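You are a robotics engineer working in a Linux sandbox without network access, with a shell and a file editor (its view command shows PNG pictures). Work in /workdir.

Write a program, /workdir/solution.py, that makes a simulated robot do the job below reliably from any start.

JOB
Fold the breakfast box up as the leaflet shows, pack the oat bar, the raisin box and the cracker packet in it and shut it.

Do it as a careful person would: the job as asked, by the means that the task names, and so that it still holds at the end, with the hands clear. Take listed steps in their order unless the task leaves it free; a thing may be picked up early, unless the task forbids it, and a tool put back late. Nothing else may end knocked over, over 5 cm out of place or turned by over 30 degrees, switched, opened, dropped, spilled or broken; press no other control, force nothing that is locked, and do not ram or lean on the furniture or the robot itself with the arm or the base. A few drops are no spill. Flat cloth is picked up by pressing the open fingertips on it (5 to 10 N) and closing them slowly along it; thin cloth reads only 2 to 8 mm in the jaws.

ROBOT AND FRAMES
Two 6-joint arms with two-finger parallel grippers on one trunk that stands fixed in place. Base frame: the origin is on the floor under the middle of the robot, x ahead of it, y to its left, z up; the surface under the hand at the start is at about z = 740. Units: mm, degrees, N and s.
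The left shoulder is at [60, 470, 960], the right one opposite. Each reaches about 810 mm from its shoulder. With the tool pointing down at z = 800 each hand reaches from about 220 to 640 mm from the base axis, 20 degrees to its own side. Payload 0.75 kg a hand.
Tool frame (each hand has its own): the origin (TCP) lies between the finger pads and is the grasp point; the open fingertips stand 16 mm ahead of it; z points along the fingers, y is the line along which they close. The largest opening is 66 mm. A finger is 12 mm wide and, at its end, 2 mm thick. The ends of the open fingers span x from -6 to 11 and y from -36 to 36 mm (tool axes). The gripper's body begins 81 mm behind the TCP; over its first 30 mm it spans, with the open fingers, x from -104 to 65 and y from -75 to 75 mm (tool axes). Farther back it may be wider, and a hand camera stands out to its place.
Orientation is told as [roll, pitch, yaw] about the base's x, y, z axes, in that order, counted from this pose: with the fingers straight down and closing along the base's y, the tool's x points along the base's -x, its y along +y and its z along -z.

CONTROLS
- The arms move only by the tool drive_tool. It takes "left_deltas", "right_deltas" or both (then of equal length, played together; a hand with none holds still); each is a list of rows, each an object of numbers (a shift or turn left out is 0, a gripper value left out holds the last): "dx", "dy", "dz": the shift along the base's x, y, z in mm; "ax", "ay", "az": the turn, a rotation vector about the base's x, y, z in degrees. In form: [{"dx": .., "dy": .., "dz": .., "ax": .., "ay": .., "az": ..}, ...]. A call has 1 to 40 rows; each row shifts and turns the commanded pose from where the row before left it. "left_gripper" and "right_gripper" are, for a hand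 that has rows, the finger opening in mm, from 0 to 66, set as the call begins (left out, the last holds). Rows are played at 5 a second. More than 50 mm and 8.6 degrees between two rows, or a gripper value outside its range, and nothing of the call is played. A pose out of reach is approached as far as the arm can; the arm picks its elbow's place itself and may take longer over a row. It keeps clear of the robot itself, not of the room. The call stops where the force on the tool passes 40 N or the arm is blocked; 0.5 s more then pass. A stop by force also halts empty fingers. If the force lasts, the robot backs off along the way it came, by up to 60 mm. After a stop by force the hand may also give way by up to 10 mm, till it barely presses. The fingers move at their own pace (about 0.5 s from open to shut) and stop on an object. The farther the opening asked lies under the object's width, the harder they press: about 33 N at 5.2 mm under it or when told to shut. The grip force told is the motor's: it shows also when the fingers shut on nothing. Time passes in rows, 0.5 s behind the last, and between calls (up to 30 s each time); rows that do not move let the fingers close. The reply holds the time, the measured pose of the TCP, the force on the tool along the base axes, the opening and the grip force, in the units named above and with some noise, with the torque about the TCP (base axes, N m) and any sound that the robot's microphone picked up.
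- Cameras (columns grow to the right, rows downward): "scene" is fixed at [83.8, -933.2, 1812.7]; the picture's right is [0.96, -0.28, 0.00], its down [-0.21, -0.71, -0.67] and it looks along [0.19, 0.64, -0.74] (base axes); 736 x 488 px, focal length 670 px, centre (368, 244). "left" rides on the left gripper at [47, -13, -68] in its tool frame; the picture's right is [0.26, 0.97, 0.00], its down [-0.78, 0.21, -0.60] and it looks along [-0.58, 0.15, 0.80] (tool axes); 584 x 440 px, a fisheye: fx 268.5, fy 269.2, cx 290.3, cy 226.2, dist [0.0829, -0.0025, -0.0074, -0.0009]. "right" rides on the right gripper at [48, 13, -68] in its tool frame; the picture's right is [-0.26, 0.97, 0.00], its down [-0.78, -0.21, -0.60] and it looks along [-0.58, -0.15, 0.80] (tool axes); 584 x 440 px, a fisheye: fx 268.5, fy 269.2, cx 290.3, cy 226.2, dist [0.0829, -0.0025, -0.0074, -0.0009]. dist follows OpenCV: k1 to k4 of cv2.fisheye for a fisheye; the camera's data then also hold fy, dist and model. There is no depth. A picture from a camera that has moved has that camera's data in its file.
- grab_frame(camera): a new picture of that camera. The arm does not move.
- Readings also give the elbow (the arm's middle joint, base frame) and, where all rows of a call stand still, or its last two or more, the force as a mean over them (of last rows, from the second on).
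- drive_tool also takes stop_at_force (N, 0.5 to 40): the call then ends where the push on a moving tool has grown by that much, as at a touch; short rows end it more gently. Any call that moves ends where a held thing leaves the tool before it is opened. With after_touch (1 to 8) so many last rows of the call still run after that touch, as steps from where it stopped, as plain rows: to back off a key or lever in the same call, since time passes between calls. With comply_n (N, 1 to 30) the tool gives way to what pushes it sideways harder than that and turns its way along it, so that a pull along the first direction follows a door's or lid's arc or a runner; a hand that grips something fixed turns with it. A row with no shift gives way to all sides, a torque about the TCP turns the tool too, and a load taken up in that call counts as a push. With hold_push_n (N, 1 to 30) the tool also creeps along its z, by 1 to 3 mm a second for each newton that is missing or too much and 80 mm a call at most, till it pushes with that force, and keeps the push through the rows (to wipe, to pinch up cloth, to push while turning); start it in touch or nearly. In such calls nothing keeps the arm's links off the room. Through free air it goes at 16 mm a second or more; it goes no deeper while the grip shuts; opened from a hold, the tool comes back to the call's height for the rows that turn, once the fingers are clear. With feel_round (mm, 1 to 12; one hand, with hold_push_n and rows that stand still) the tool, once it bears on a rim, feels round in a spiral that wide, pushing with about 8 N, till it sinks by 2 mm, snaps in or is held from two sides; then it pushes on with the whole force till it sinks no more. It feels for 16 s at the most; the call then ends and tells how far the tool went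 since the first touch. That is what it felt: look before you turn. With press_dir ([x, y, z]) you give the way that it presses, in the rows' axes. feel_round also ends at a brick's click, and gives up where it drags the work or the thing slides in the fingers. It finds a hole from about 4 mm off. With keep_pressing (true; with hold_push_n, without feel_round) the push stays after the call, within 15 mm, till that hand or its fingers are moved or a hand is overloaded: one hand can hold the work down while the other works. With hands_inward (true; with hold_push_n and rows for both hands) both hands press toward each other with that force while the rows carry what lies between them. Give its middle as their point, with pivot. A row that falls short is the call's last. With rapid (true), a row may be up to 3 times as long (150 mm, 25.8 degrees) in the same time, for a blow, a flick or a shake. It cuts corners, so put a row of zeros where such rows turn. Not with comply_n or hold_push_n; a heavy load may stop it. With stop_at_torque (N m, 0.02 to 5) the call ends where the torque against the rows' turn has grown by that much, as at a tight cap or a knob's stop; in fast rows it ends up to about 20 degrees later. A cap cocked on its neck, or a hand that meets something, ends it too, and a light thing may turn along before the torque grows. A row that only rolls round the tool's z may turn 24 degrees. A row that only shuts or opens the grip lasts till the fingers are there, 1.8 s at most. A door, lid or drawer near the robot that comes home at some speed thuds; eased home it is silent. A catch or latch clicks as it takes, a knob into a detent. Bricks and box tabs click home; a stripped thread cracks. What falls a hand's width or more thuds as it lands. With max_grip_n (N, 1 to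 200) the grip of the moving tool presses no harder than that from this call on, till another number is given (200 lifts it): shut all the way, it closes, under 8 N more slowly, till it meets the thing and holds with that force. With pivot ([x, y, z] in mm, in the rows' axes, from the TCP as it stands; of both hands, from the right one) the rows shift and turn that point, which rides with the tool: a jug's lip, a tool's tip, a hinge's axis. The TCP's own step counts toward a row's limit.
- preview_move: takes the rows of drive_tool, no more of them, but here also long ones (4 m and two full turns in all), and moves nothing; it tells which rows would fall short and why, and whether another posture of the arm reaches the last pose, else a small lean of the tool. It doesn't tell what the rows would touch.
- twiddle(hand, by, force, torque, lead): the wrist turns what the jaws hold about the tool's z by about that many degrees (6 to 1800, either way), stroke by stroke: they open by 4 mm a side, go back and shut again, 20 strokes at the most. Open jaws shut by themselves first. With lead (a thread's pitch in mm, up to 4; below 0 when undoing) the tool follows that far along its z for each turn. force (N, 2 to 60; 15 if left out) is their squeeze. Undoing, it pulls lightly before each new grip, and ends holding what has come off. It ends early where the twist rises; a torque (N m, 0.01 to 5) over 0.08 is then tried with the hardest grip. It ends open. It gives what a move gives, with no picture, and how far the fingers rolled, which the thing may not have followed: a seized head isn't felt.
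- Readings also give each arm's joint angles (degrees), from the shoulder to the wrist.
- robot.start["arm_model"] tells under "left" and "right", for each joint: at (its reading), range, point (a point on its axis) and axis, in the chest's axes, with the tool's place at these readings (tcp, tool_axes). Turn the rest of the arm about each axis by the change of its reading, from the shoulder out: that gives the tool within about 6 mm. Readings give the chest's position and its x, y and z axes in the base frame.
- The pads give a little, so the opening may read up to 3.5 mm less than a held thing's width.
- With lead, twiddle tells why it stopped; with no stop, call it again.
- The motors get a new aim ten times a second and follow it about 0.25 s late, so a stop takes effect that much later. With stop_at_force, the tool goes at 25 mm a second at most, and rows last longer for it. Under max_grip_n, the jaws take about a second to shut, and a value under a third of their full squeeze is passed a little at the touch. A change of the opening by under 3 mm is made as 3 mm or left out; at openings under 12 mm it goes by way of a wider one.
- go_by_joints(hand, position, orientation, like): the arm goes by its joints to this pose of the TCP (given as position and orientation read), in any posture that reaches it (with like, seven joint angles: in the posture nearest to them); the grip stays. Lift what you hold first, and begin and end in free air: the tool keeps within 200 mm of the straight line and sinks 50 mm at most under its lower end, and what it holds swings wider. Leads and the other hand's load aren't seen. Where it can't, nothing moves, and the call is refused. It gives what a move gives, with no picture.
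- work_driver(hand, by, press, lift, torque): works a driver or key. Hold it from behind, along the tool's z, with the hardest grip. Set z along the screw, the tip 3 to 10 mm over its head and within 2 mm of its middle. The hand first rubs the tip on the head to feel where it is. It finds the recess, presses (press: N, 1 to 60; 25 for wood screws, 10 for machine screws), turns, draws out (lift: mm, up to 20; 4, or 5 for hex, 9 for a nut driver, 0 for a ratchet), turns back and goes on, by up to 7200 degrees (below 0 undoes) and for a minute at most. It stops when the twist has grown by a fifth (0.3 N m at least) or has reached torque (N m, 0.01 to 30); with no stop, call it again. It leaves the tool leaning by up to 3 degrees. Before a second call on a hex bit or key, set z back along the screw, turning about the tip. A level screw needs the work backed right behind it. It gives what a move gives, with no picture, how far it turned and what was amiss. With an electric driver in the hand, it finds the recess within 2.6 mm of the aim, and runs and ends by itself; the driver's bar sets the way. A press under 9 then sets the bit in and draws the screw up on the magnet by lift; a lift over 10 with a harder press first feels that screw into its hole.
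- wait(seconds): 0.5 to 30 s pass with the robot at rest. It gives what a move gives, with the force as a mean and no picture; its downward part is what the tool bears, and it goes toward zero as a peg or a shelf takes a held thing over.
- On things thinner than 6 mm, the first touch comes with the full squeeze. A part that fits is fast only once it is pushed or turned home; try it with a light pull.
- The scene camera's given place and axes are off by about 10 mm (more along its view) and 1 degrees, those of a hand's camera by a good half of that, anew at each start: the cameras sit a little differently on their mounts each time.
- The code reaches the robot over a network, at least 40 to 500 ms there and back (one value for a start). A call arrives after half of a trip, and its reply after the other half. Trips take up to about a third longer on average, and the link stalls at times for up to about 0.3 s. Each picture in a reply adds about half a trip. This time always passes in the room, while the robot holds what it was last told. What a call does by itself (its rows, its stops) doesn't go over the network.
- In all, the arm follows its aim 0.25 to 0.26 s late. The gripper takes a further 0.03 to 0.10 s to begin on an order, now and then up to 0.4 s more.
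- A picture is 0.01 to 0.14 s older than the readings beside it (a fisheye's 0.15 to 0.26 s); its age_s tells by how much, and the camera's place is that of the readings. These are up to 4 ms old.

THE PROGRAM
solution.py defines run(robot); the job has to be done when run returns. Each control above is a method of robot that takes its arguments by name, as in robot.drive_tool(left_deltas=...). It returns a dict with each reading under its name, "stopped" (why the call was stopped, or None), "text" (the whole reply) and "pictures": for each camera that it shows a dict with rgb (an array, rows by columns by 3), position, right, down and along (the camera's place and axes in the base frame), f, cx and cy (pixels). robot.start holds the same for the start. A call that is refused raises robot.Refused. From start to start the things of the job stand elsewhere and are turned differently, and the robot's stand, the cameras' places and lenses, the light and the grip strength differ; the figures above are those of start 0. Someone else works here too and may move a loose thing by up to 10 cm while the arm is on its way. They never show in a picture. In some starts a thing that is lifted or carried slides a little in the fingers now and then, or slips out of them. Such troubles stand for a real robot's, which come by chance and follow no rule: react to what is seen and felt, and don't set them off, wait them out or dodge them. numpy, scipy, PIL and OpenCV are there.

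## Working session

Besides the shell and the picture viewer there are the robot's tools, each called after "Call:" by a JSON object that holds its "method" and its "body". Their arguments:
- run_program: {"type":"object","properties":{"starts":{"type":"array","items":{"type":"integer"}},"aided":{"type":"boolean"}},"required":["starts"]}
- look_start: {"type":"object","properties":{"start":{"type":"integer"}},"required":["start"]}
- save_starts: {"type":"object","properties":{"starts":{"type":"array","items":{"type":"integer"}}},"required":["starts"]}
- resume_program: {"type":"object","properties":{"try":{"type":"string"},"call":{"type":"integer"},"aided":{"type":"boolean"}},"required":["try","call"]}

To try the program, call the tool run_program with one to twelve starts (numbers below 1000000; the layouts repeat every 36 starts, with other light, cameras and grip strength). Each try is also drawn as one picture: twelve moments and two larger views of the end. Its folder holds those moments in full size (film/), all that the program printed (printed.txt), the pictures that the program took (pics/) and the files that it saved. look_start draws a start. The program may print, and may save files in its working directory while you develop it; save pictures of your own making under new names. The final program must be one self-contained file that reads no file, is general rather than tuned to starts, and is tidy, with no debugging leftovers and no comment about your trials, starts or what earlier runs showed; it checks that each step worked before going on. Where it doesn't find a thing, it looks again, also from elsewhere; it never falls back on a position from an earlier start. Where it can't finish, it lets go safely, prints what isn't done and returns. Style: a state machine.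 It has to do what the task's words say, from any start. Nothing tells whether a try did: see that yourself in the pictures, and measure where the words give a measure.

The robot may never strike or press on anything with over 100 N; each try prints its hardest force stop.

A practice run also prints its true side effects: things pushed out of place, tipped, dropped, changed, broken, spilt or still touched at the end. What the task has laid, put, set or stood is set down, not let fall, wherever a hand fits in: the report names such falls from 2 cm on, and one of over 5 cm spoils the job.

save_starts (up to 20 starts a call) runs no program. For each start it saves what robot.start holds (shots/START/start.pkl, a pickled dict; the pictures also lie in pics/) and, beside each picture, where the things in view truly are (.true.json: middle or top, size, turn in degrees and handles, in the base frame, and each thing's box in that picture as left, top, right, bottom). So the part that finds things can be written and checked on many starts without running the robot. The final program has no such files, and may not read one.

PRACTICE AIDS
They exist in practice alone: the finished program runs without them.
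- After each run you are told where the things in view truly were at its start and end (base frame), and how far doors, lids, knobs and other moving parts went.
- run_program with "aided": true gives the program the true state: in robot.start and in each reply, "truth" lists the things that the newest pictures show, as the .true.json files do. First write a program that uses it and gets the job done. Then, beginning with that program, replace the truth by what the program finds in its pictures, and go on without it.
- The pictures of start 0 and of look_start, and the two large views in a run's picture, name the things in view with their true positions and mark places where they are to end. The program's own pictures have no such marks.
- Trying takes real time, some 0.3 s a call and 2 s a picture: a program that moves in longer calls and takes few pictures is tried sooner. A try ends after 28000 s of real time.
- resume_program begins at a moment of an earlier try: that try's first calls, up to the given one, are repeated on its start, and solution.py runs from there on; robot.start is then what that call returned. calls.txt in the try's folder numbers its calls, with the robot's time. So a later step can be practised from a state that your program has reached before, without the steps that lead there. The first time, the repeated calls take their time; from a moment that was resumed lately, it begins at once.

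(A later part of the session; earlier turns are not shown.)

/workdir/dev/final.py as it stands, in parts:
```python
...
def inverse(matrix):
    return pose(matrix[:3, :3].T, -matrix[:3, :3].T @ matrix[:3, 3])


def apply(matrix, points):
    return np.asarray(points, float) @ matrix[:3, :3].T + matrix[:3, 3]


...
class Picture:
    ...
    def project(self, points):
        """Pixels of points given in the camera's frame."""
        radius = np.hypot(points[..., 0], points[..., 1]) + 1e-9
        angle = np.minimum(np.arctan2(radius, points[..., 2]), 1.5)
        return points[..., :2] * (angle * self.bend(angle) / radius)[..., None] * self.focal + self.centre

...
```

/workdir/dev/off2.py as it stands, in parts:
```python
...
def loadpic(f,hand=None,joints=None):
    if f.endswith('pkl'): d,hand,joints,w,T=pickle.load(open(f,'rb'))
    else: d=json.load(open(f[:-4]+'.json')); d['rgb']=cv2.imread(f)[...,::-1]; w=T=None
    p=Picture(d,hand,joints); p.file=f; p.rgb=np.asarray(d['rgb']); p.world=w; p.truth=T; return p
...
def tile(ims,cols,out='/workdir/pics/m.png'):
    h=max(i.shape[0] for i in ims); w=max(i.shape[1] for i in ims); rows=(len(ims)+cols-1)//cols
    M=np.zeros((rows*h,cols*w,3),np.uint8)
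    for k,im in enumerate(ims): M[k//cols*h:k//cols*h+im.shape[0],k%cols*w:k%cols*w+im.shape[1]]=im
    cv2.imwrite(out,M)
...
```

View /workdir/pics/m.png

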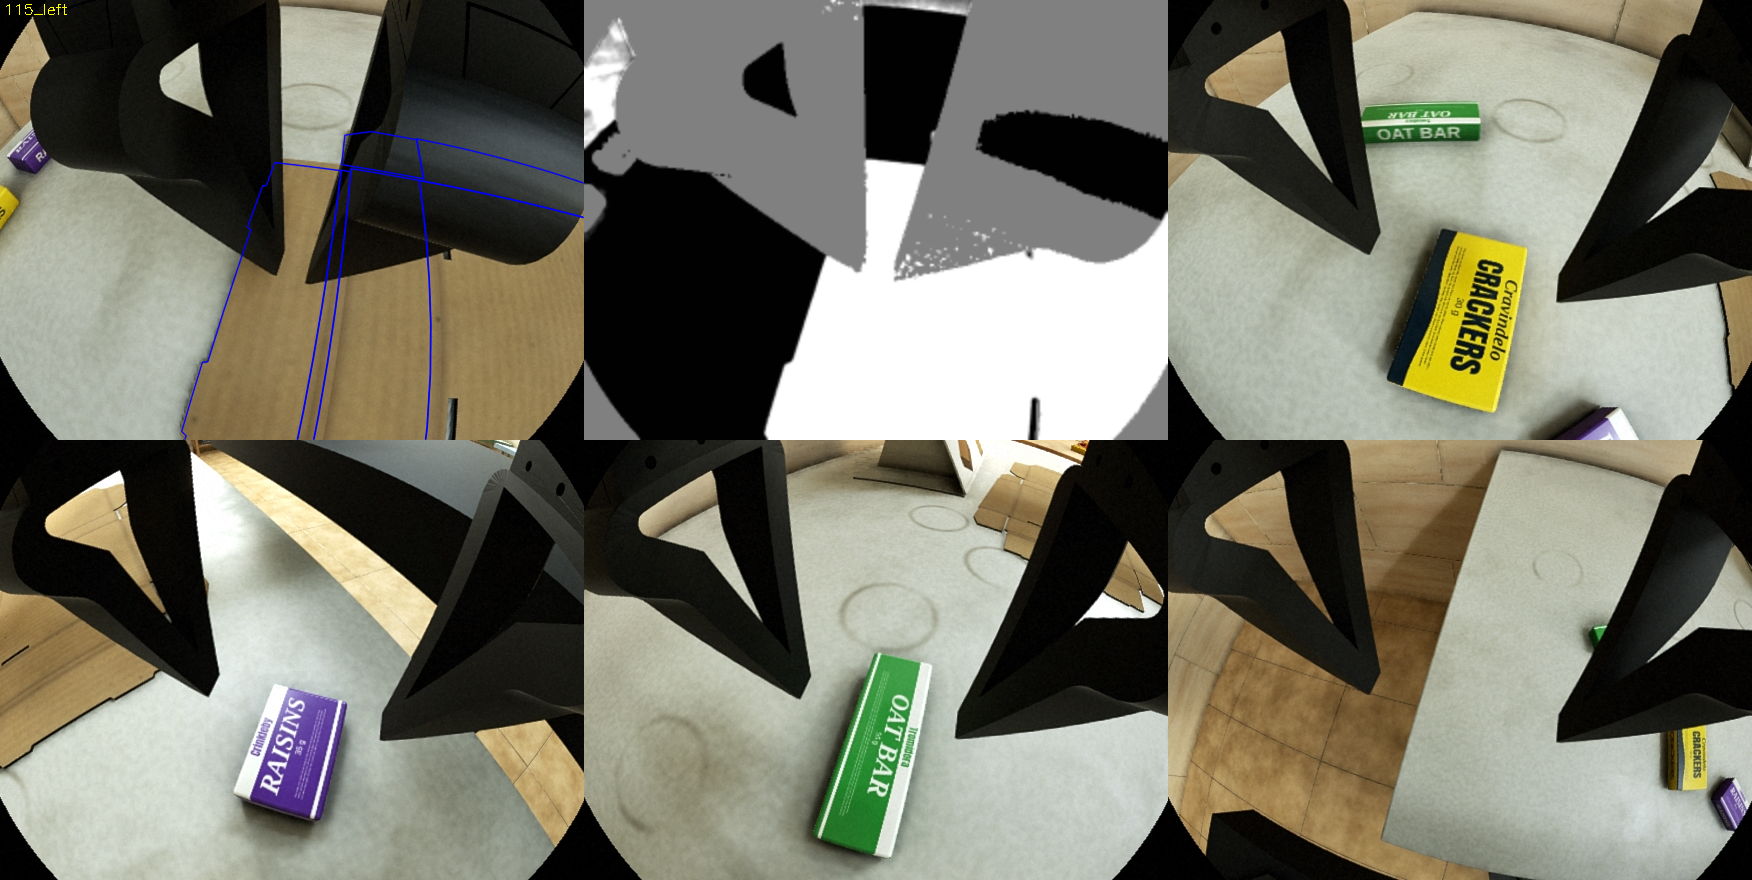

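```bash
cd /workdir/dev; cat > t21.py <<'E'
from off2 import *
ims=[]
for f,h,w in (('070_start3/pics/115_left','left',10),('070_start3/pics/047_left','left',66),('070_start3/pics/084_left','left',54),('070_start3/pics/018_right','right',66),('062_start10/pics/389_right','right',36),('070_start10/pics/%s'%sorted(f for f in os.listdir('../runs/070_start10/pics') if f.endswith('right.png'))[-1][:-4],'right',66)):
    p=loadpic('../runs/'+f+'.png',h,None)
    ys,zs=np.meshgrid(np.arange(-150,150,.5),np.arange(-100,50,.5))
    P=np.stack([0*ys+3,ys,zs],-1); px=p.project(apply(inverse(MOUNT[h]),P)).astype(np.float32)
    im=cv2.remap((255*(p.rgb/255.)**.6).astype(np.uint8)[...,::-1],px[...,0],px[...,1],cv2.INTER_LINEAR,borderValue=(255,0,255)).copy()
    for s in (-1,1):
        poly=np.array([(s*(w/2-3),22),(s*(w/2+8),22),(s*(w/2+65),-5),(s*(w/2+130),-5),(s*(w/2+130),-100),(s*(w/2-3),-100)])
        cv2.polylines(im,[((poly+(150,100))*2).astype(np.int32)],True,(0,0,255))
    ims.append(im)
tile(ims,3)
E
python3 t21.py
```

```text
(no output)
```

View /workdir/pics/m.png

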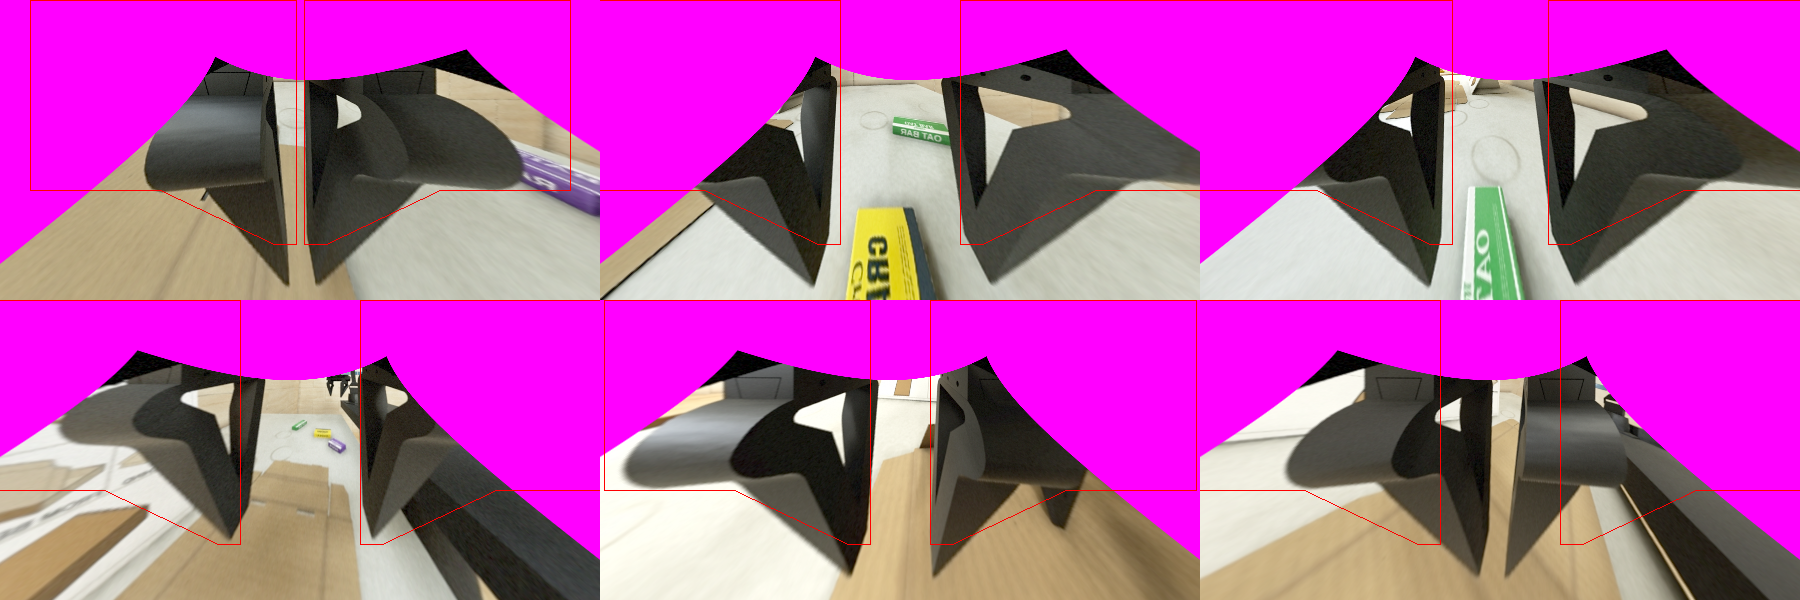

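```bash
cd /workdir; wc -l dev/parts/*.py; cat dev/parts/1_geo.py dev/parts/2_box.py
```

```text
  236 dev/parts/1_geo.py
  116 dev/parts/2_box.py
  167 dev/parts/3_vis.py
  147 dev/parts/4_est.py
  236 dev/parts/5_rig.py
  793 dev/parts/6_job.py
 1695 total
"""Folds the breakfast box as its leaflet shows, packs the three packets and shuts the lid.

The hand cameras fit a model of the box to their pictures. One estimate holds the box's place, its
crease angles and the errors of both arms. The job is a state machine: each state looks at the
estimate, acts if its step is not yet done, and has the result measured before it hands on.
Units are mm, degrees and N.
"""
from collections import Counter, namedtuple

import cv2
import numpy as np
from scipy.spatial.transform import Rotation

TABLE = 740.0
CARD = 3.0
X, Y, Z = np.eye(3)
HANDS = ("left", "right")
OTHER = {"left": "right", "right": "left"}


class Setback(Exception):
    """A move did not go as planned: the hands withdraw and the state begins again."""


class GiveUp(Exception):
    """A step has failed too often."""


# ---------------------------------------------------------------- geometry

def sin(degrees):
    return np.sin(np.radians(degrees))


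def cos(degrees):
    return np.cos(np.radians(degrees))


def bearing(vector):
    return np.degrees(np.arctan2(vector[1], vector[0]))


def wrap(degrees, period=360.0):
    return (degrees + period / 2) % period - period / 2


def unit(vector):
    return np.asarray(vector, float) / np.linalg.norm(vector)


def expm(vector):
    """Rotation matrix of a rotation vector."""
    return cv2.Rodrigues(np.radians(np.asarray(vector, float)))[0]


def logm(matrix):
    """Rotation vector of a rotation matrix."""
    return Rotation.from_matrix(matrix).as_rotvec(degrees=True)


def rot(axis, degrees):
    return expm(np.asarray(axis, float) * degrees)


def pose(rotation=np.eye(3), position=(0, 0, 0)):
    matrix = np.eye(4)
    matrix[:3, :3] = rotation
    matrix[:3, 3] = position
    return matrix


def inverse(matrix):
    return pose(matrix[:3, :3].T, -matrix[:3, :3].T @ matrix[:3, 3])


def apply(matrix, points):
    return np.asarray(points, float) @ matrix[:3, :3].T + matrix[:3, 3]


def twist(six):
    """Pose of a shift and a rotation vector."""
    return pose(expm(six[3:]), six[:3])


def turn_about(point, axis, degrees):
    rotation = rot(axis, degrees)
    return pose(rotation, np.asarray(point, float) - rotation @ point)


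def raised(matrix, height):
    return pose(position=height * Z) @ matrix


def on_table(x, y, yaw):
    return pose(rot(Z, yaw), (x, y, TABLE))


def gap(a, b):
    """Shift and rotation vector that lead from one pose to another."""
    return np.r_[b[:3, 3] - a[:3, 3], logm(b[:3, :3] @ a[:3, :3].T)]


def between(a, b, step, turn):
    """Poses on the straight way from a to b, without a."""
    way = gap(a, b)
    count = max(1, int(np.ceil(max(np.linalg.norm(way[:3]) / step, np.linalg.norm(way[3:]) / turn))))
    return [pose(expm(way[3:] * share) @ a[:3, :3], a[:3, 3] + way[:3] * share)
            for share in np.arange(1, count + 1) / count]


def rectangle(place, length, width):
    corners = [(x * length / 2, y * width / 2, 0) for x, y in ((-1, -1), (1, -1), (1, 1), (-1, 1))]
    return apply(on_table(*place), corners)[:, :2]


def hull(points):
    return cv2.convexHull(np.asarray(points, np.float32))[:, 0]


def overlap(a, b):
    """Whether the convex hulls of two sets of flat points meet."""
    return cv2.intersectConvexConvex(hull(a), hull(b))[0] > 1.0


def climb(score, start, steps, halvings):
    """Pattern search for the highest score; returns the place and its score."""
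    best, steps = np.array(start, float), np.array(steps, float)
    highest = score(best)
    for _ in range(halvings + 1):
        for _ in range(25):
            before = highest
            for move in np.vstack([np.diag(steps), -np.diag(steps)]):
                value = score(best + move)
                if value > highest:
                    best, highest = best + move, value
            if highest == before:
                break
        steps /= 2
    return best, highest


# ---------------------------------------------------------------- the arms

UPPER_ARM = np.array([60.0, 0.0, 300.0])
FOREARM = 300.0
WRIST_TO_TOOL = 199.8
SIDE = {"left": -1.0, "right": 1.0}
JOINT_RANGE = np.array([[-175, 175], [-104, 70], [2, 178], [-175, 175], [-105, 126], [-175, 175]], float)
USUAL_JOINTS = np.array([45.0, 30.0, 85.0, 0.0, 60.0, 0.0])
STIFFNESS = np.array([200, 290, 230, 60, 100, 60]) * 1000 * np.radians(1) ** 2
TOOL_DOWN = np.diag([-1.0, 1.0, -1.0])
TIP = np.array([3.3, 0.0, 16.8])
OPEN = 66.0


def shoulder(hand):
    return np.array([60.0, -470.0 * SIDE[hand], 960.0])


def arm_frames(hand, q):
    """Points and axes of the six joints, and the tool's pose."""
    s = SIDE[hand]
    r0 = rot(Z, s * q[0])
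    r1 = r0 @ rot(Y, q[1])
    elbow = shoulder(hand) + r1 @ UPPER_ARM
    r2 = r1 @ rot(Y, q[2])
    wrist = elbow + r2[:, 2] * FOREARM
    r3 = r2 @ rot(Z, s * q[3])
    r4 = r3 @ rot(Y, q[4])
    r5 = r4 @ rot(Z, s * q[5])
    points = np.array([shoulder(hand), shoulder(hand), elbow, wrist, wrist, wrist])
    axes = np.array([s * Z, r0[:, 1], r1[:, 1], s * r2[:, 2], r3[:, 1], s * r4[:, 2]])
    return points, axes, pose(r5, wrist + r5[:, 2] * WRIST_TO_TOOL)


def forward(hand, q):
    return arm_frames(hand, q)[2]


def joints_for(hand, tool, near):
    """Joint angles, nearest to the given ones, for a tool pose; None out of reach."""
    s = SIDE[hand]
    wrist = tool[:3, 3] - WRIST_TO_TOOL * tool[:3, 2] - shoulder(hand)
    out, upper = np.hypot(wrist[0], wrist[1]), np.linalg.norm(UPPER_ARM)
    span = np.hypot(out, wrist[2])
    if span > upper + FOREARM - 0.5:
        return None
    bend = np.degrees(np.arccos((span ** 2 - upper ** 2 - FOREARM ** 2) / (2 * upper * FOREARM)))
    lift = np.degrees(np.arccos((span ** 2 + upper ** 2 - FOREARM ** 2) / (2 * upper * span)))
    offset = bearing(UPPER_ARM[::-2])
    q0, q1, q2 = bearing(wrist), bearing((wrist[2], out)) - lift - offset, bend + offset
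    rest = (rot(Z, q0) @ rot(Y, q1 + q2)).T @ tool[:3, :3]
    q3, q4, q5 = bearing(rest[:, 2]), np.degrees(np.arccos(np.clip(rest[2, 2], -1, 1))), bearing(rest[2] * (-1, 1, 0))
    options = [np.array([s * q0, q1, q2, s * q3, q4, s * q5]),
               np.array([s * q0, q1, q2, s * q3 + 180, -q4, s * q5 + 180])]
    for q in options:
        q[3:] = near[3:] + wrap(q[3:] - near[3:])
    return min(options, key=lambda q: np.abs(q - near).sum())


def joint_margin(q):
    return -99.0 if q is None else float(min((q - JOINT_RANGE[:, 0]).min(), (JOINT_RANGE[:, 1] - q).min()))


def weight_torques(hand, q):
    """Rough torques of gravity at shoulder and elbow, about 1 in a usual posture."""
    points, axes, tool = arm_frames(hand, q)
    masses = ((points[1] + points[2]) / 2, (points[2] + points[3]) / 2, points[3] + 90 * tool[:3, 2])
    levers = [sum(axes[j] @ np.cross(m - points[j], -Z) for m in masses[j - 1:]) for j in (1, 2)]
    return np.array([0, levers[0] / 900, levers[1] / 400, 0, 0, 0])


def frame(point, ahead, closing, finger=0.0):
    """Tool pose that points ahead and closes near the given line, its tip (at tool y = finger) on the point."""
    z = unit(ahead)
    y = unit(np.asarray(closing, float) - np.dot(closing, z) * z)
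    rotation = np.column_stack([np.cross(y, z), y, z])
    return pose(rotation, np.asarray(point, float) - rotation @ (TIP + finger * Y))


def slanted(point, lean, closing, finger=0.0):
    """Tool pose whose fingers point down and, by the lean, toward +y."""
    return frame(point, (0, sin(lean), -cos(lean)), closing, finger)


def facing(x, y, height, heading, lean, aside=0.0):
    """Tool pose over the table whose camera looks toward the heading."""
    return on_table(x, y, heading) @ frame(height * Z, (sin(lean), sin(aside), -cos(lean)), Y)


def seated(tool, width, height):
    """The pose moved up or down till the lowest corner of the fingertips is at this height."""
    corners = [(x, y, TIP[2]) for x in (-2, 8.5) for y in (-width / 2 - 2, width / 2 + 2)]
    return raised(tool, TABLE + height - apply(tool, corners)[:, 2].min())


# ---------------------------------------------------------------- the box
# Box frame: the origin lies under the middle of the floor, y points to the front wall, z up.
# "Near" parts lie at -x, toward the robot.

Panel = namedtuple("Panel", "parent point axis outline")


def box_panels():
    """Each panel with a point and the axis of its crease, and its outline in the flat blank."""
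    def mirrored(half):
        return half + [(-x, y) for x, y in reversed(half)]

    panels = {
        "floor": Panel(None, (0, 0), X, mirrored([(96.5, -101.6), (96.5, 101.6)])),
        "front": Panel("floor", (0, 101.6), X, mirrored([(96.5, 101.6), (96.5, 149.7)])),
        "top": Panel("front", (0, 149.7), X, mirrored([(93.5, 149.7), (93.5, 156.2)])),
        "inner": Panel("top", (0, 156.2), X, mirrored([(93, 156.2), (91.5, 201.5), (70, 201.5), (69, 203.8),
                                                       (37, 203.8), (36, 201.5)])),
        "back": Panel("floor", (0, -101.6), -X, mirrored([(95, -149.7), (95, -101.6)])),
        "lid": Panel("back", (0, -149.7), -X, mirrored([(91.7, -343.2), (91.7, -149.7)])),
        "tuck": Panel("lid", (0, -343.2), -X, mirrored([(74.5, -383), (86, -343.2)])),
    }
    side = [(96.5, -98.2), (144.8, -98.2), (144.8, 98.2), (96.5, 98.2)]
    front_ear = [(99, 98.2), (143.3, 98.2), (143.3, 136), (133, 156.4), (99, 156.4)]
    back_ear = [(99, -155.5), (133, -155.5), (143.3, -133), (143.3, -98.2), (99, -98.2)]
    wing = [(91.7, -337), (131.3, -322.5), (131.3, -201), (120, -180), (106, -163.5), (91.7, -157.5)]
    for end, s in ENDS.items():
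        for name, parent, point, axis, outline in (("side", "floor", (s * 96.5, 0), -s * Y, side),
                                                   ("front ear", end + " side", (0, 98.2), X, front_ear),
                                                   ("back ear", end + " side", (0, -98.2), -X, back_ear),
                                                   ("wing", "lid", (s * 91.7, 0), -s * Y, wing)):
            panels[f"{end} {name}"] = Panel(parent, point, axis, [(s * x, y) for x, y in outline][::s])
    return panels


def half_planes(outline):
    corners = hull(outline).astype(float)
    along = np.roll(corners, -1, 0) - corners
    normals = np.stack([along[:, 1], -along[:, 0]], 1) / np.linalg.norm(along, axis=1)[:, None]
    return np.column_stack([normals, (normals * corners).sum(1)])


def sides_of(name):
    corners = np.array(PANELS[name].outline, float)
    return zip(corners, np.roll(corners, -1, 0))


def outline_points(spacing=25.0):
    """Each panel's outline as a chain of points: their panel's index and their place in the blank."""
    rows = np.array([(index, *point, CARD / 2) for index, name in enumerate(NAMES) for a, b in sides_of(name)
                     for point in np.linspace(a, b, int(np.linalg.norm(b - a) / spacing) + 1, endpoint=False)])
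    return rows[:, 0].astype(int), rows[:, 1:]


def rim_points(spacing=7.0):
    """Points along the panels' edges: their panel's index, their place in the blank and the outward direction."""
    rows = []
    for index, name in enumerate(NAMES):
        for a, b in sides_of(name):
            length = np.linalg.norm(b - a)
            along, count = (b - a) / length, int((length - 3) / spacing + 0.5)
            for k in range(count):
                rows.append([index, *(a + along * (1.5 + (length - 3) * (k + 0.5) / count)), 0, along[1], -along[0], 0])
    rows = np.array(rows)
    return rows[:, 0].astype(int), rows[:, 1:4], rows[:, 4:]


ENDS = {"near": -1, "far": 1}
PANELS = box_panels()
NAMES = list(PANELS)
CREASES = NAMES[1:]
BORDERS = [half_planes(panel.outline) for panel in PANELS.values()]
OUTLINE_PANEL, OUTLINE_POINT = outline_points()
OUTLINE_STARTS = np.flatnonzero(np.diff(OUTLINE_PANEL)) + 1
RIM_PANEL, RIM_POINT, RIM_OUT = rim_points()


def panel_poses(angles):
    """Pose of each panel, from the flat blank to the box frame, in the order of NAMES."""
    poses = [np.eye(4)]
    for name in CREASES:
        panel = PANELS[name]
        fold = turn_about(np.r_[panel.point, CARD / 2], panel.axis, angles.get(name, 0.0))
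        poses.append(poses[NAMES.index(panel.parent)] @ fold)
    return np.array(poses)


def carry(poses, points):
    return np.einsum("nij,nj->ni", poses[:, :3, :3], points) + poses[:, :3, 3]


def box_outline(angles):
    return carry(panel_poses(angles)[OUTLINE_PANEL], OUTLINE_POINT)


def crease_frame(name, station):
    """Frame on a crease of the flat blank: x toward the flap's free edge, z up."""
    panel = PANELS[name]
    out = np.cross(Z, panel.axis)
    return pose(np.column_stack([out, np.cross(Z, out), Z]), np.r_[panel.point, 0] + station * abs(panel.axis))


def first_hit(poses, eye, targets):
    """Where rays from the eye first meet card, as a share of the way to their targets."""
    share = np.full(len(targets), np.inf)
    for panel, border in zip(poses, BORDERS):
        start, ends = apply(inverse(panel), eye), apply(inverse(panel), targets)
        for face in (0.0, CARD):
            rise = ends[:, 2] - start[2]
            s = (face - start[2]) / np.where(abs(rise) < 1e-9, 1e-9, rise)
            flat = start[:2] + s[:, None] * (ends[:, :2] - start[:2])
            hit = (s > 0) & (s < share) & (flat @ border[:, :2].T < border[:, 2]).all(1)
            share[hit] = s[hit]
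    return share
```

```bash
cd /workdir; cat dev/parts/3_vis.py dev/parts/4_est.py
```

```text
# ---------------------------------------------------------------- pictures

class Picture:
    """A hand camera's picture, with its lens, its colours and the arm's joint readings."""

    def __init__(self, data, hand, joints):
        self.hand, self.joints = hand, joints
        self.focal = np.array([data["f"], data.get("fy", data["f"])], float)
        self.centre = np.array([data["cx"], data["cy"]], float)
        self.dist = data["dist"]
        smooth = cv2.GaussianBlur(np.asarray(data["rgb"], np.float32), (0, 0), 0.8)
        self.size = np.array(smooth.shape[1::-1])
        self.light = smooth.mean(2)
        self.dark = 0.27 * np.percentile(self.light, 90)
        self.red, self.yellow = np.moveaxis(np.log((smooth[..., :2] + 4) / (smooth[..., 1:] + 4)), 2, 0)
        brown = self.red + self.yellow
        plain = brown[(self.light > 2 * self.dark) & (abs(self.red) < 0.4) & (self.yellow > -0.25)]
        self.brown = brown - np.median(plain[plain < np.percentile(plain, 4) + 0.2])
        coloured = np.any([packet.colour(self.red, self.yellow) for packet in PACKETS.values()], 0)
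        self.hidden = (self.light < self.dark) & (self.brown < 0.55) | (self.light < 9)
        self.hidden |= cv2.dilate(coloured.astype(np.uint8), np.ones((5, 5))) > 0
        card = np.clip((self.brown - 0.28) / 0.12, -1, 1) * ~self.hidden
        self.card = cv2.resize(card.astype(np.float32), None, fx=0.5, fy=0.5, interpolation=cv2.INTER_AREA)

    def bend(self, angle):
        k, square = self.dist, angle ** 2
        return 1 + square * (k[0] + square * (k[1] + square * (k[2] + square * k[3])))

    def project(self, points):
        """Pixels of points given in the camera's frame."""
        radius = np.hypot(points[..., 0], points[..., 1]) + 1e-9
        angle = np.minimum(np.arctan2(radius, points[..., 2]), 1.5)
        return points[..., :2] * (angle * self.bend(angle) / radius)[..., None] * self.focal + self.centre

    def rays(self, pixels):
        """Unit rays through pixels, in the camera's frame."""
        flat = (np.asarray(pixels, float) - self.centre) / self.focal
        angle = bent = np.linalg.norm(flat, axis=-1) + 1e-9
        for _ in range(8):
            angle = bent / self.bend(angle)
        return np.concatenate([flat * (np.sin(angle) / bent)[..., None], np.cos(angle)[..., None]], -1)


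def sample(image, pixels, outside=0.0):
    pixels = pixels.astype(np.float32)
    return cv2.remap(image.astype(np.float32), pixels[..., 0], pixels[..., 1], cv2.INTER_LINEAR,
                     borderMode=cv2.BORDER_CONSTANT, borderValue=outside)


def covered(evidence, outlines):
    """Sum of the evidence that lies under any of the outlines."""
    canvas = np.zeros(evidence.shape, np.uint8)
    for outline in outlines:
        cv2.fillPoly(canvas, [np.round(outline * 16).astype(np.int32)], 1, shift=4)
    return cv2.mean(evidence, canvas)[0] * cv2.countNonZero(canvas)


def card_covered(picture, points):
    """How well the box's outline, given in the camera's frame, covers the card in the picture."""
    return covered(picture.card, np.split(picture.project(points) / 2 - 0.25, OUTLINE_STARTS))


def silhouette(picture, camera, angles):
    """Rim points that a camera in the box frame sees against the table: panel, point, pixel, outward normal."""
    poses = panel_poses(angles)
    each, eye, to_camera = poses[RIM_PANEL], camera[:3, 3], inverse(camera)
    out, face = np.einsum("nij,nj->ni", each[:, :3, :3], RIM_OUT), each[:, :3, 2]
    to_eye = eye - carry(each, RIM_POINT + Z * CARD / 2)
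    distance = np.linalg.norm(to_eye, axis=1)
    upper = ((to_eye * face).sum(1) > 0) != ((to_eye * out).sum(1) > 0)
    points = RIM_POINT + np.outer(upper, Z * CARD)
    place = carry(each, points)
    pixels = picture.project(apply(to_camera, place))
    along = picture.project(apply(to_camera, place + np.cross(face, out))) - pixels
    normals = np.stack([along[:, 1], -along[:, 0]], 1) / (np.linalg.norm(along, axis=1)[:, None] + 1e-9)
    within = picture.project(apply(to_camera, carry(each, RIM_POINT - 3 * RIM_OUT + Z * CARD / 2)))
    normals *= np.sign(((pixels - within) * normals).sum(1))[:, None]
    keep = (pixels > 6).all(1) & (pixels < picture.size - 6).all(1) & (apply(to_camera, place)[:, 2] > 20)
    keep &= first_hit(poses, eye, place) > 1 - 4.0 / distance
    for offset in (5.0, 2.0):
        keep &= np.isinf(first_hit(poses, eye, eye + picture.rays(pixels + offset * normals) @ camera[:3, :3].T))
    return RIM_PANEL[keep], points[keep], pixels[keep], normals[keep]


def find_edges(picture, camera, angles, reach, panels):
    """Match the silhouette of these panels in the picture: panel, point, found pixel, normal."""
    seen = silhouette(picture, camera, angles)
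    wanted = np.isin(seen[0], [NAMES.index(name) for name in panels])
    panel, points, pixels, normals = (part[wanted] for part in seen)
    if not len(panel):
        return panel, points, pixels, normals
    steps = np.arange(-reach - 4, reach + 4.01, 0.5)
    line = pixels[:, None] + steps[None, :, None] * normals[:, None]
    clear = cv2.dilate(sample(picture.hidden, line, 1.0), np.ones((1, 17))) < 0.5
    kernel = np.array([[1, 1, 1, 1, 1, 0.5, 0, -0.5, -1, -1, -1, -1, -1]], np.float32) / 5.5
    fall = cv2.filter2D(sample(np.minimum(picture.brown, 0.7), line), -1, kernel)
    rise = -cv2.filter2D(np.log(sample(picture.light, line) + 4), -1, kernel)
    score = np.where(clear & (fall > 0.08), fall + 0.3 * np.clip(rise, -0.2, 0.8), 0)
    score[:, :8] = score[:, -8:] = 0
    best = np.argmax(score * (1 - 0.4 * (steps / (reach + 4)) ** 2), 1).clip(1, len(steps) - 2)
    before, peak, after = (score[np.arange(len(best)), best + k] for k in (-1, 0, 1))
    good = (peak > 0.15) & (before > 0) & (after > 0)
    shift = steps[best] + 0.5 * np.clip(0.5 * (before - after) / np.minimum(before - 2 * peak + after, -1e-4), -1, 1)
    return panel[good], points[good], (pixels + shift[:, None] * normals)[good], normals[good]


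def edge_errors(picture, camera, angles, edges):
    panel, points, pixels, normals = edges
    seen = picture.project(apply(inverse(camera), carry(panel_poses(angles)[panel], points)))
    return ((seen - pixels) * normals).sum(1)


# ---------------------------------------------------------------- the packets
# A packet's colour is a test on log(red / green) and log(green / blue); its berth lies in the box frame.

Packet = namedtuple("Packet", "length width height berth colour")
PACKETS = {
    "oat bar": Packet(105, 36, 20, (0, -52, 0), lambda red, yellow: (red < -0.3) & (yellow > 0.15)),
    "cracker packet": Packet(85, 50, 20, (-31, 30, 90),
                             lambda red, yellow: (yellow - 2.6 * red > 0.45) & (yellow > 0.65) & (red > -0.1)),
    "raisin box": Packet(62, 42, 19, (38, 25, 90), lambda red, yellow: (yellow < -0.3) & (red > 0.1)),
}
PLAIN_BAND = 0.21


def coloured_corners(packet, eye):
    """Corners of the packet's coloured faces, as an eye in the packet's frame sees them."""
    half = np.array([packet.length, packet.width]) / 2
    corners = [(x, y, packet.height) for x in (-half[0], half[0])
               for y in (-half[1], half[1] - PLAIN_BAND * packet.width)]
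    for axis in (0, 1):
        if abs(eye[axis]) > half[axis] + 0.1 * eye[2]:
            for along in (-1, 1):
                foot = half * np.roll((np.sign(eye[axis]), along), axis)
                corners += [(*foot, 0), (*foot, (1 - PLAIN_BAND) * packet.height)]
    return np.array(corners)


def find_packet(picture, camera, packet):
    """The packet's place on the table and how well it fits there (1 at best), or None."""
    mask = (packet.colour(picture.red, picture.yellow) & (picture.light > 12)).astype(np.uint8)
    mask = cv2.morphologyEx(cv2.morphologyEx(mask, cv2.MORPH_OPEN, np.ones((2, 2))), cv2.MORPH_CLOSE, np.ones((7, 7)))
    found = []
    for contour in cv2.findContours(mask, cv2.RETR_EXTERNAL, cv2.CHAIN_APPROX_SIMPLE)[0]:
        blob = hull(contour[:, 0])
        rays = picture.rays(blob) @ camera[:3, :3].T
        if len(blob) < 4 or cv2.contourArea(blob) < 100 or rays[:, 2].max() > -0.3:
            continue
        flat = camera[:2, 3] + rays[:, :2] * ((TABLE + packet.height / 2 - camera[2, 3]) / rays[:, 2:])
        middle, sides, yaw = cv2.minAreaRect(flat.astype(np.float32))
        if not 0.4 < sides[0] * sides[1] / (packet.length * packet.width) < 2.6:
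            continue
        filled = cv2.fillConvexPoly(np.zeros(mask.shape, np.uint8), blob.astype(np.int32), 1)
        evidence = np.where(filled, 1, np.where(picture.light < 0.5 * picture.dark, -0.2, -1)).astype(np.float32)

        def score(place):
            seen_from = inverse(on_table(*place)) @ camera
            corners = coloured_corners(packet, seen_from[:3, 3])
            chords = np.concatenate([corners + share * (corners[:, None] - corners) for share in (0.25, 0.5)])
            return covered(evidence, [hull(picture.project(apply(inverse(seen_from), chords.reshape(-1, 3))))])

        for turn in (0, 90, 180, 270):
            place, value = climb(score, (*middle, yaw + turn), (4, 4, 6), 3)
            found.append((place, value / filled.sum()))
    return max(found, key=lambda entry: entry[1], default=None)


# ---------------------------------------------------------------- the estimate

MOUNT = {hand: pose(Rotation.from_matrix([[-0.257 * s, -0.776, -0.577],
                                          [0.966, -0.206 * s, -0.153 * s],
                                          [0.0, -0.597, 0.802]]).as_matrix(), (47.3, 11.8 * s, -68.3))
         for hand, s in SIDE.items()}


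class World:
    """Gaussian estimate of the arms' errors, the box's place and its crease angles."""

    # For each arm: its base, its joints' zeros, their sag under gravity and its camera's mount.
    ARM_SPREAD = [4, 4, 4, 0.4, 0.4, 0.4] + [1.5, 1, 1, 4, 3, 3] + [0.4, 0.4] + [5, 5, 5, 0.7, 0.7, 0.7]
    PICTURE_SPREAD = [0.5, 0.5, 0.5, 0.12, 0.12, 0.12]
    ARM = {"left": slice(0, 20), "right": slice(20, 40)}
    BOX, ANGLES = slice(40, 43), slice(43, 43 + len(CREASES))

    def __init__(self):
        spread = self.ARM_SPREAD * 2 + [100, 100, 20] + [0.05] * len(CREASES)
        self.x = np.zeros(len(spread))
        self.cov = np.diag(np.square(spread, dtype=float))

    def place(self):
        return self.x[self.BOX].copy()

    def box(self, x=None):
        return on_table(*(self.x if x is None else x)[self.BOX])

    def angles(self, x=None):
        return dict(zip(CREASES, (self.x if x is None else x)[self.ANGLES]))

    def index(self, crease):
        return self.ANGLES.start + CREASES.index(crease)

    def arm_error(self, hand, q, x):
        error = x[self.ARM[hand]]
        base = pose(position=shoulder(hand)) @ twist(error[:6]) @ pose(position=-shoulder(hand))
        return base, error[6:12] + np.r_[0, error[12:14], 0, 0, 0] * weight_torques(hand, q)

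    def tool(self, hand, q, x=None):
        """True pose of the tool at these joint readings."""
        base, offsets = self.arm_error(hand, q, self.x if x is None else x)
        return base @ forward(hand, q + offsets)

    def readings_for(self, hand, tool, near):
        """Joint readings at which the tool truly has this pose; None out of reach."""
        base, offsets = self.arm_error(hand, near, self.x)
        q = joints_for(hand, inverse(base) @ tool, near + offsets)
        return None if q is None else q - self.arm_error(hand, q, self.x)[1]

    def camera(self, picture, x=None):
        x = self.x if x is None else x
        return self.tool(picture.hand, picture.joints, x) @ MOUNT[picture.hand] @ twist(x[self.ARM[picture.hand]][14:])

    def loosen(self, shift, turn):
        self.cov[self.BOX, self.BOX] += np.diag(np.square([shift, shift, turn]))

    def set_crease(self, name, angle, spread):
        i = self.index(name)
        self.x[i] = angle
        self.cov[i, :] = self.cov[:, i] = 0
        self.cov[i, i] = spread ** 2

    def coverage(self, pictures):
        """A function that tells how well the box, at a place and with an outline, covers the card seen."""
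        views = [(picture, inverse(self.camera(picture))) for picture in pictures]
        return lambda place, outline: sum(card_covered(picture, apply(to_camera @ on_table(*place), outline))
                                          for picture, to_camera in views)

    def search(self, pictures, middle, span):
        """The best place for the box within a span (x, y, yaw) round the middle."""
        coverage, outline = self.coverage(pictures), box_outline(self.angles())
        grid = middle + span * np.mgrid[-1:1:5j, -1:1:7j, -1:1:5j].reshape(3, -1).T
        starts = sorted(grid, key=lambda place: -coverage(place, outline))[:4]
        fits = [climb(lambda place: coverage(place, outline), start, (24, 24, 6), 3) for start in starts]
        return max(fits, key=lambda fit: fit[1])[0]

    def sketch(self, pictures, doubts):
        """Rough place of the box; each crease in doubt (expected, least, most) is set to its best angle."""
        coverage, place, angles = self.coverage(pictures), self.place(), self.angles()
        angles.update({name: doubt[0] for name, doubt in doubts.items()})
        for _ in range(2 if doubts else 1):
            outline = box_outline(angles)
            place = climb(lambda at: coverage(at, outline) - 0.1 * np.abs(at - self.place()) @ (4, 4, 12),
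                          place, (12, 12, 4), 3)[0]
            for name, (expected, least, most) in doubts.items():
                angles[name] = max(np.arange(least, most + 1.0, 3.0), key=lambda angle: coverage(
                    place, box_outline({**angles, name: angle})) - 0.2 * abs(angle - expected))
        for name in doubts:
            self.set_crease(name, angles[name], 6.0)
        return place

    def edge_slopes(self, pictures, k, x, reach, panels):
        """Errors of the edges matched in picture k, and their slopes along the unknowns."""
        picture, own = pictures[k], slice(len(self.x) + 6 * k, len(self.x) + 6 * k + 6)

        def view(values):
            return inverse(self.box(values)) @ self.camera(picture, values) @ twist(values[own])

        camera, angles, small = view(x), self.angles(x), 0.01
        edges = find_edges(picture, camera, angles, reach, panels)
        errors = edge_errors(picture, camera, angles, edges)
        by_camera = np.column_stack([edge_errors(picture, camera @ twist(small * axis), angles, edges) - errors
                                     for axis in np.eye(6)]) / small
        slopes = np.zeros((len(errors), len(x)))
        for i in np.r_[self.ARM[picture.hand], self.BOX, own]:
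            change = inverse(camera) @ view(x + small * np.eye(len(x))[i])
            slopes[:, i] = by_camera @ np.r_[change[:3, 3], logm(change[:3, :3])] / small
        for name in CREASES:
            if self.cov[self.index(name), self.index(name)] > 0.01:
                turned = {**angles, name: angles[name] + small}
                slopes[:, self.index(name)] = (edge_errors(picture, camera, turned, edges) - errors) / small
        return errors, slopes

    def refine(self, pictures, place, panels=NAMES, reaches=(12, 8, 5, 3, 3)):
        """Fit the box's edges, beginning at a place. The fit is kept, and True returned, if enough edges agree."""
        count, wobble = len(self.x), np.tile(self.PICTURE_SPREAD, len(pictures))
        prior = np.diag(np.r_[np.zeros(count), wobble ** -2.0])
        prior[:count, :count] = np.linalg.inv(self.cov)
        mean = np.r_[self.x, 0 * wobble]
        x = mean.copy()
        x[self.BOX] = place
        for reach in reaches:
            errors, slopes = map(np.concatenate, zip(*[self.edge_slopes(pictures, k, x, reach, panels)
                                                       for k in range(len(pictures))]))
            step, scale = np.zeros(len(x)), reach / 4
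            for _ in range(6):
                weight = 1 / (1 + ((errors + slopes @ step) / scale) ** 2) / max(scale, 1.2) ** 2
                normal = slopes.T @ (slopes * weight[:, None]) + prior
                step = -np.linalg.solve(normal, slopes.T @ (weight * errors) + prior @ (x - mean))
            x = x + step
        agreeing = (np.abs(errors + slopes @ step) < 1.2).sum()
        self.fit = (agreeing, len(errors))
        if agreeing < max(20, 0.6 * len(errors)):
            return False
        self.x, self.cov = x[:count], np.linalg.inv(normal)[:count, :count]
        return True

    def observe(self, pictures, doubts=None, panels=NAMES):
        """Bring the estimate in line with new pictures; False if the box is not made out in them."""
        place = self.sketch(pictures, doubts or {})
        moved = np.abs(place - self.place()) / (1, 1, 0.25)
        if moved.max() > 12:
            self.loosen(moved.max(), moved.max() / 4)
        return self.refine(pictures, place, panels)
```

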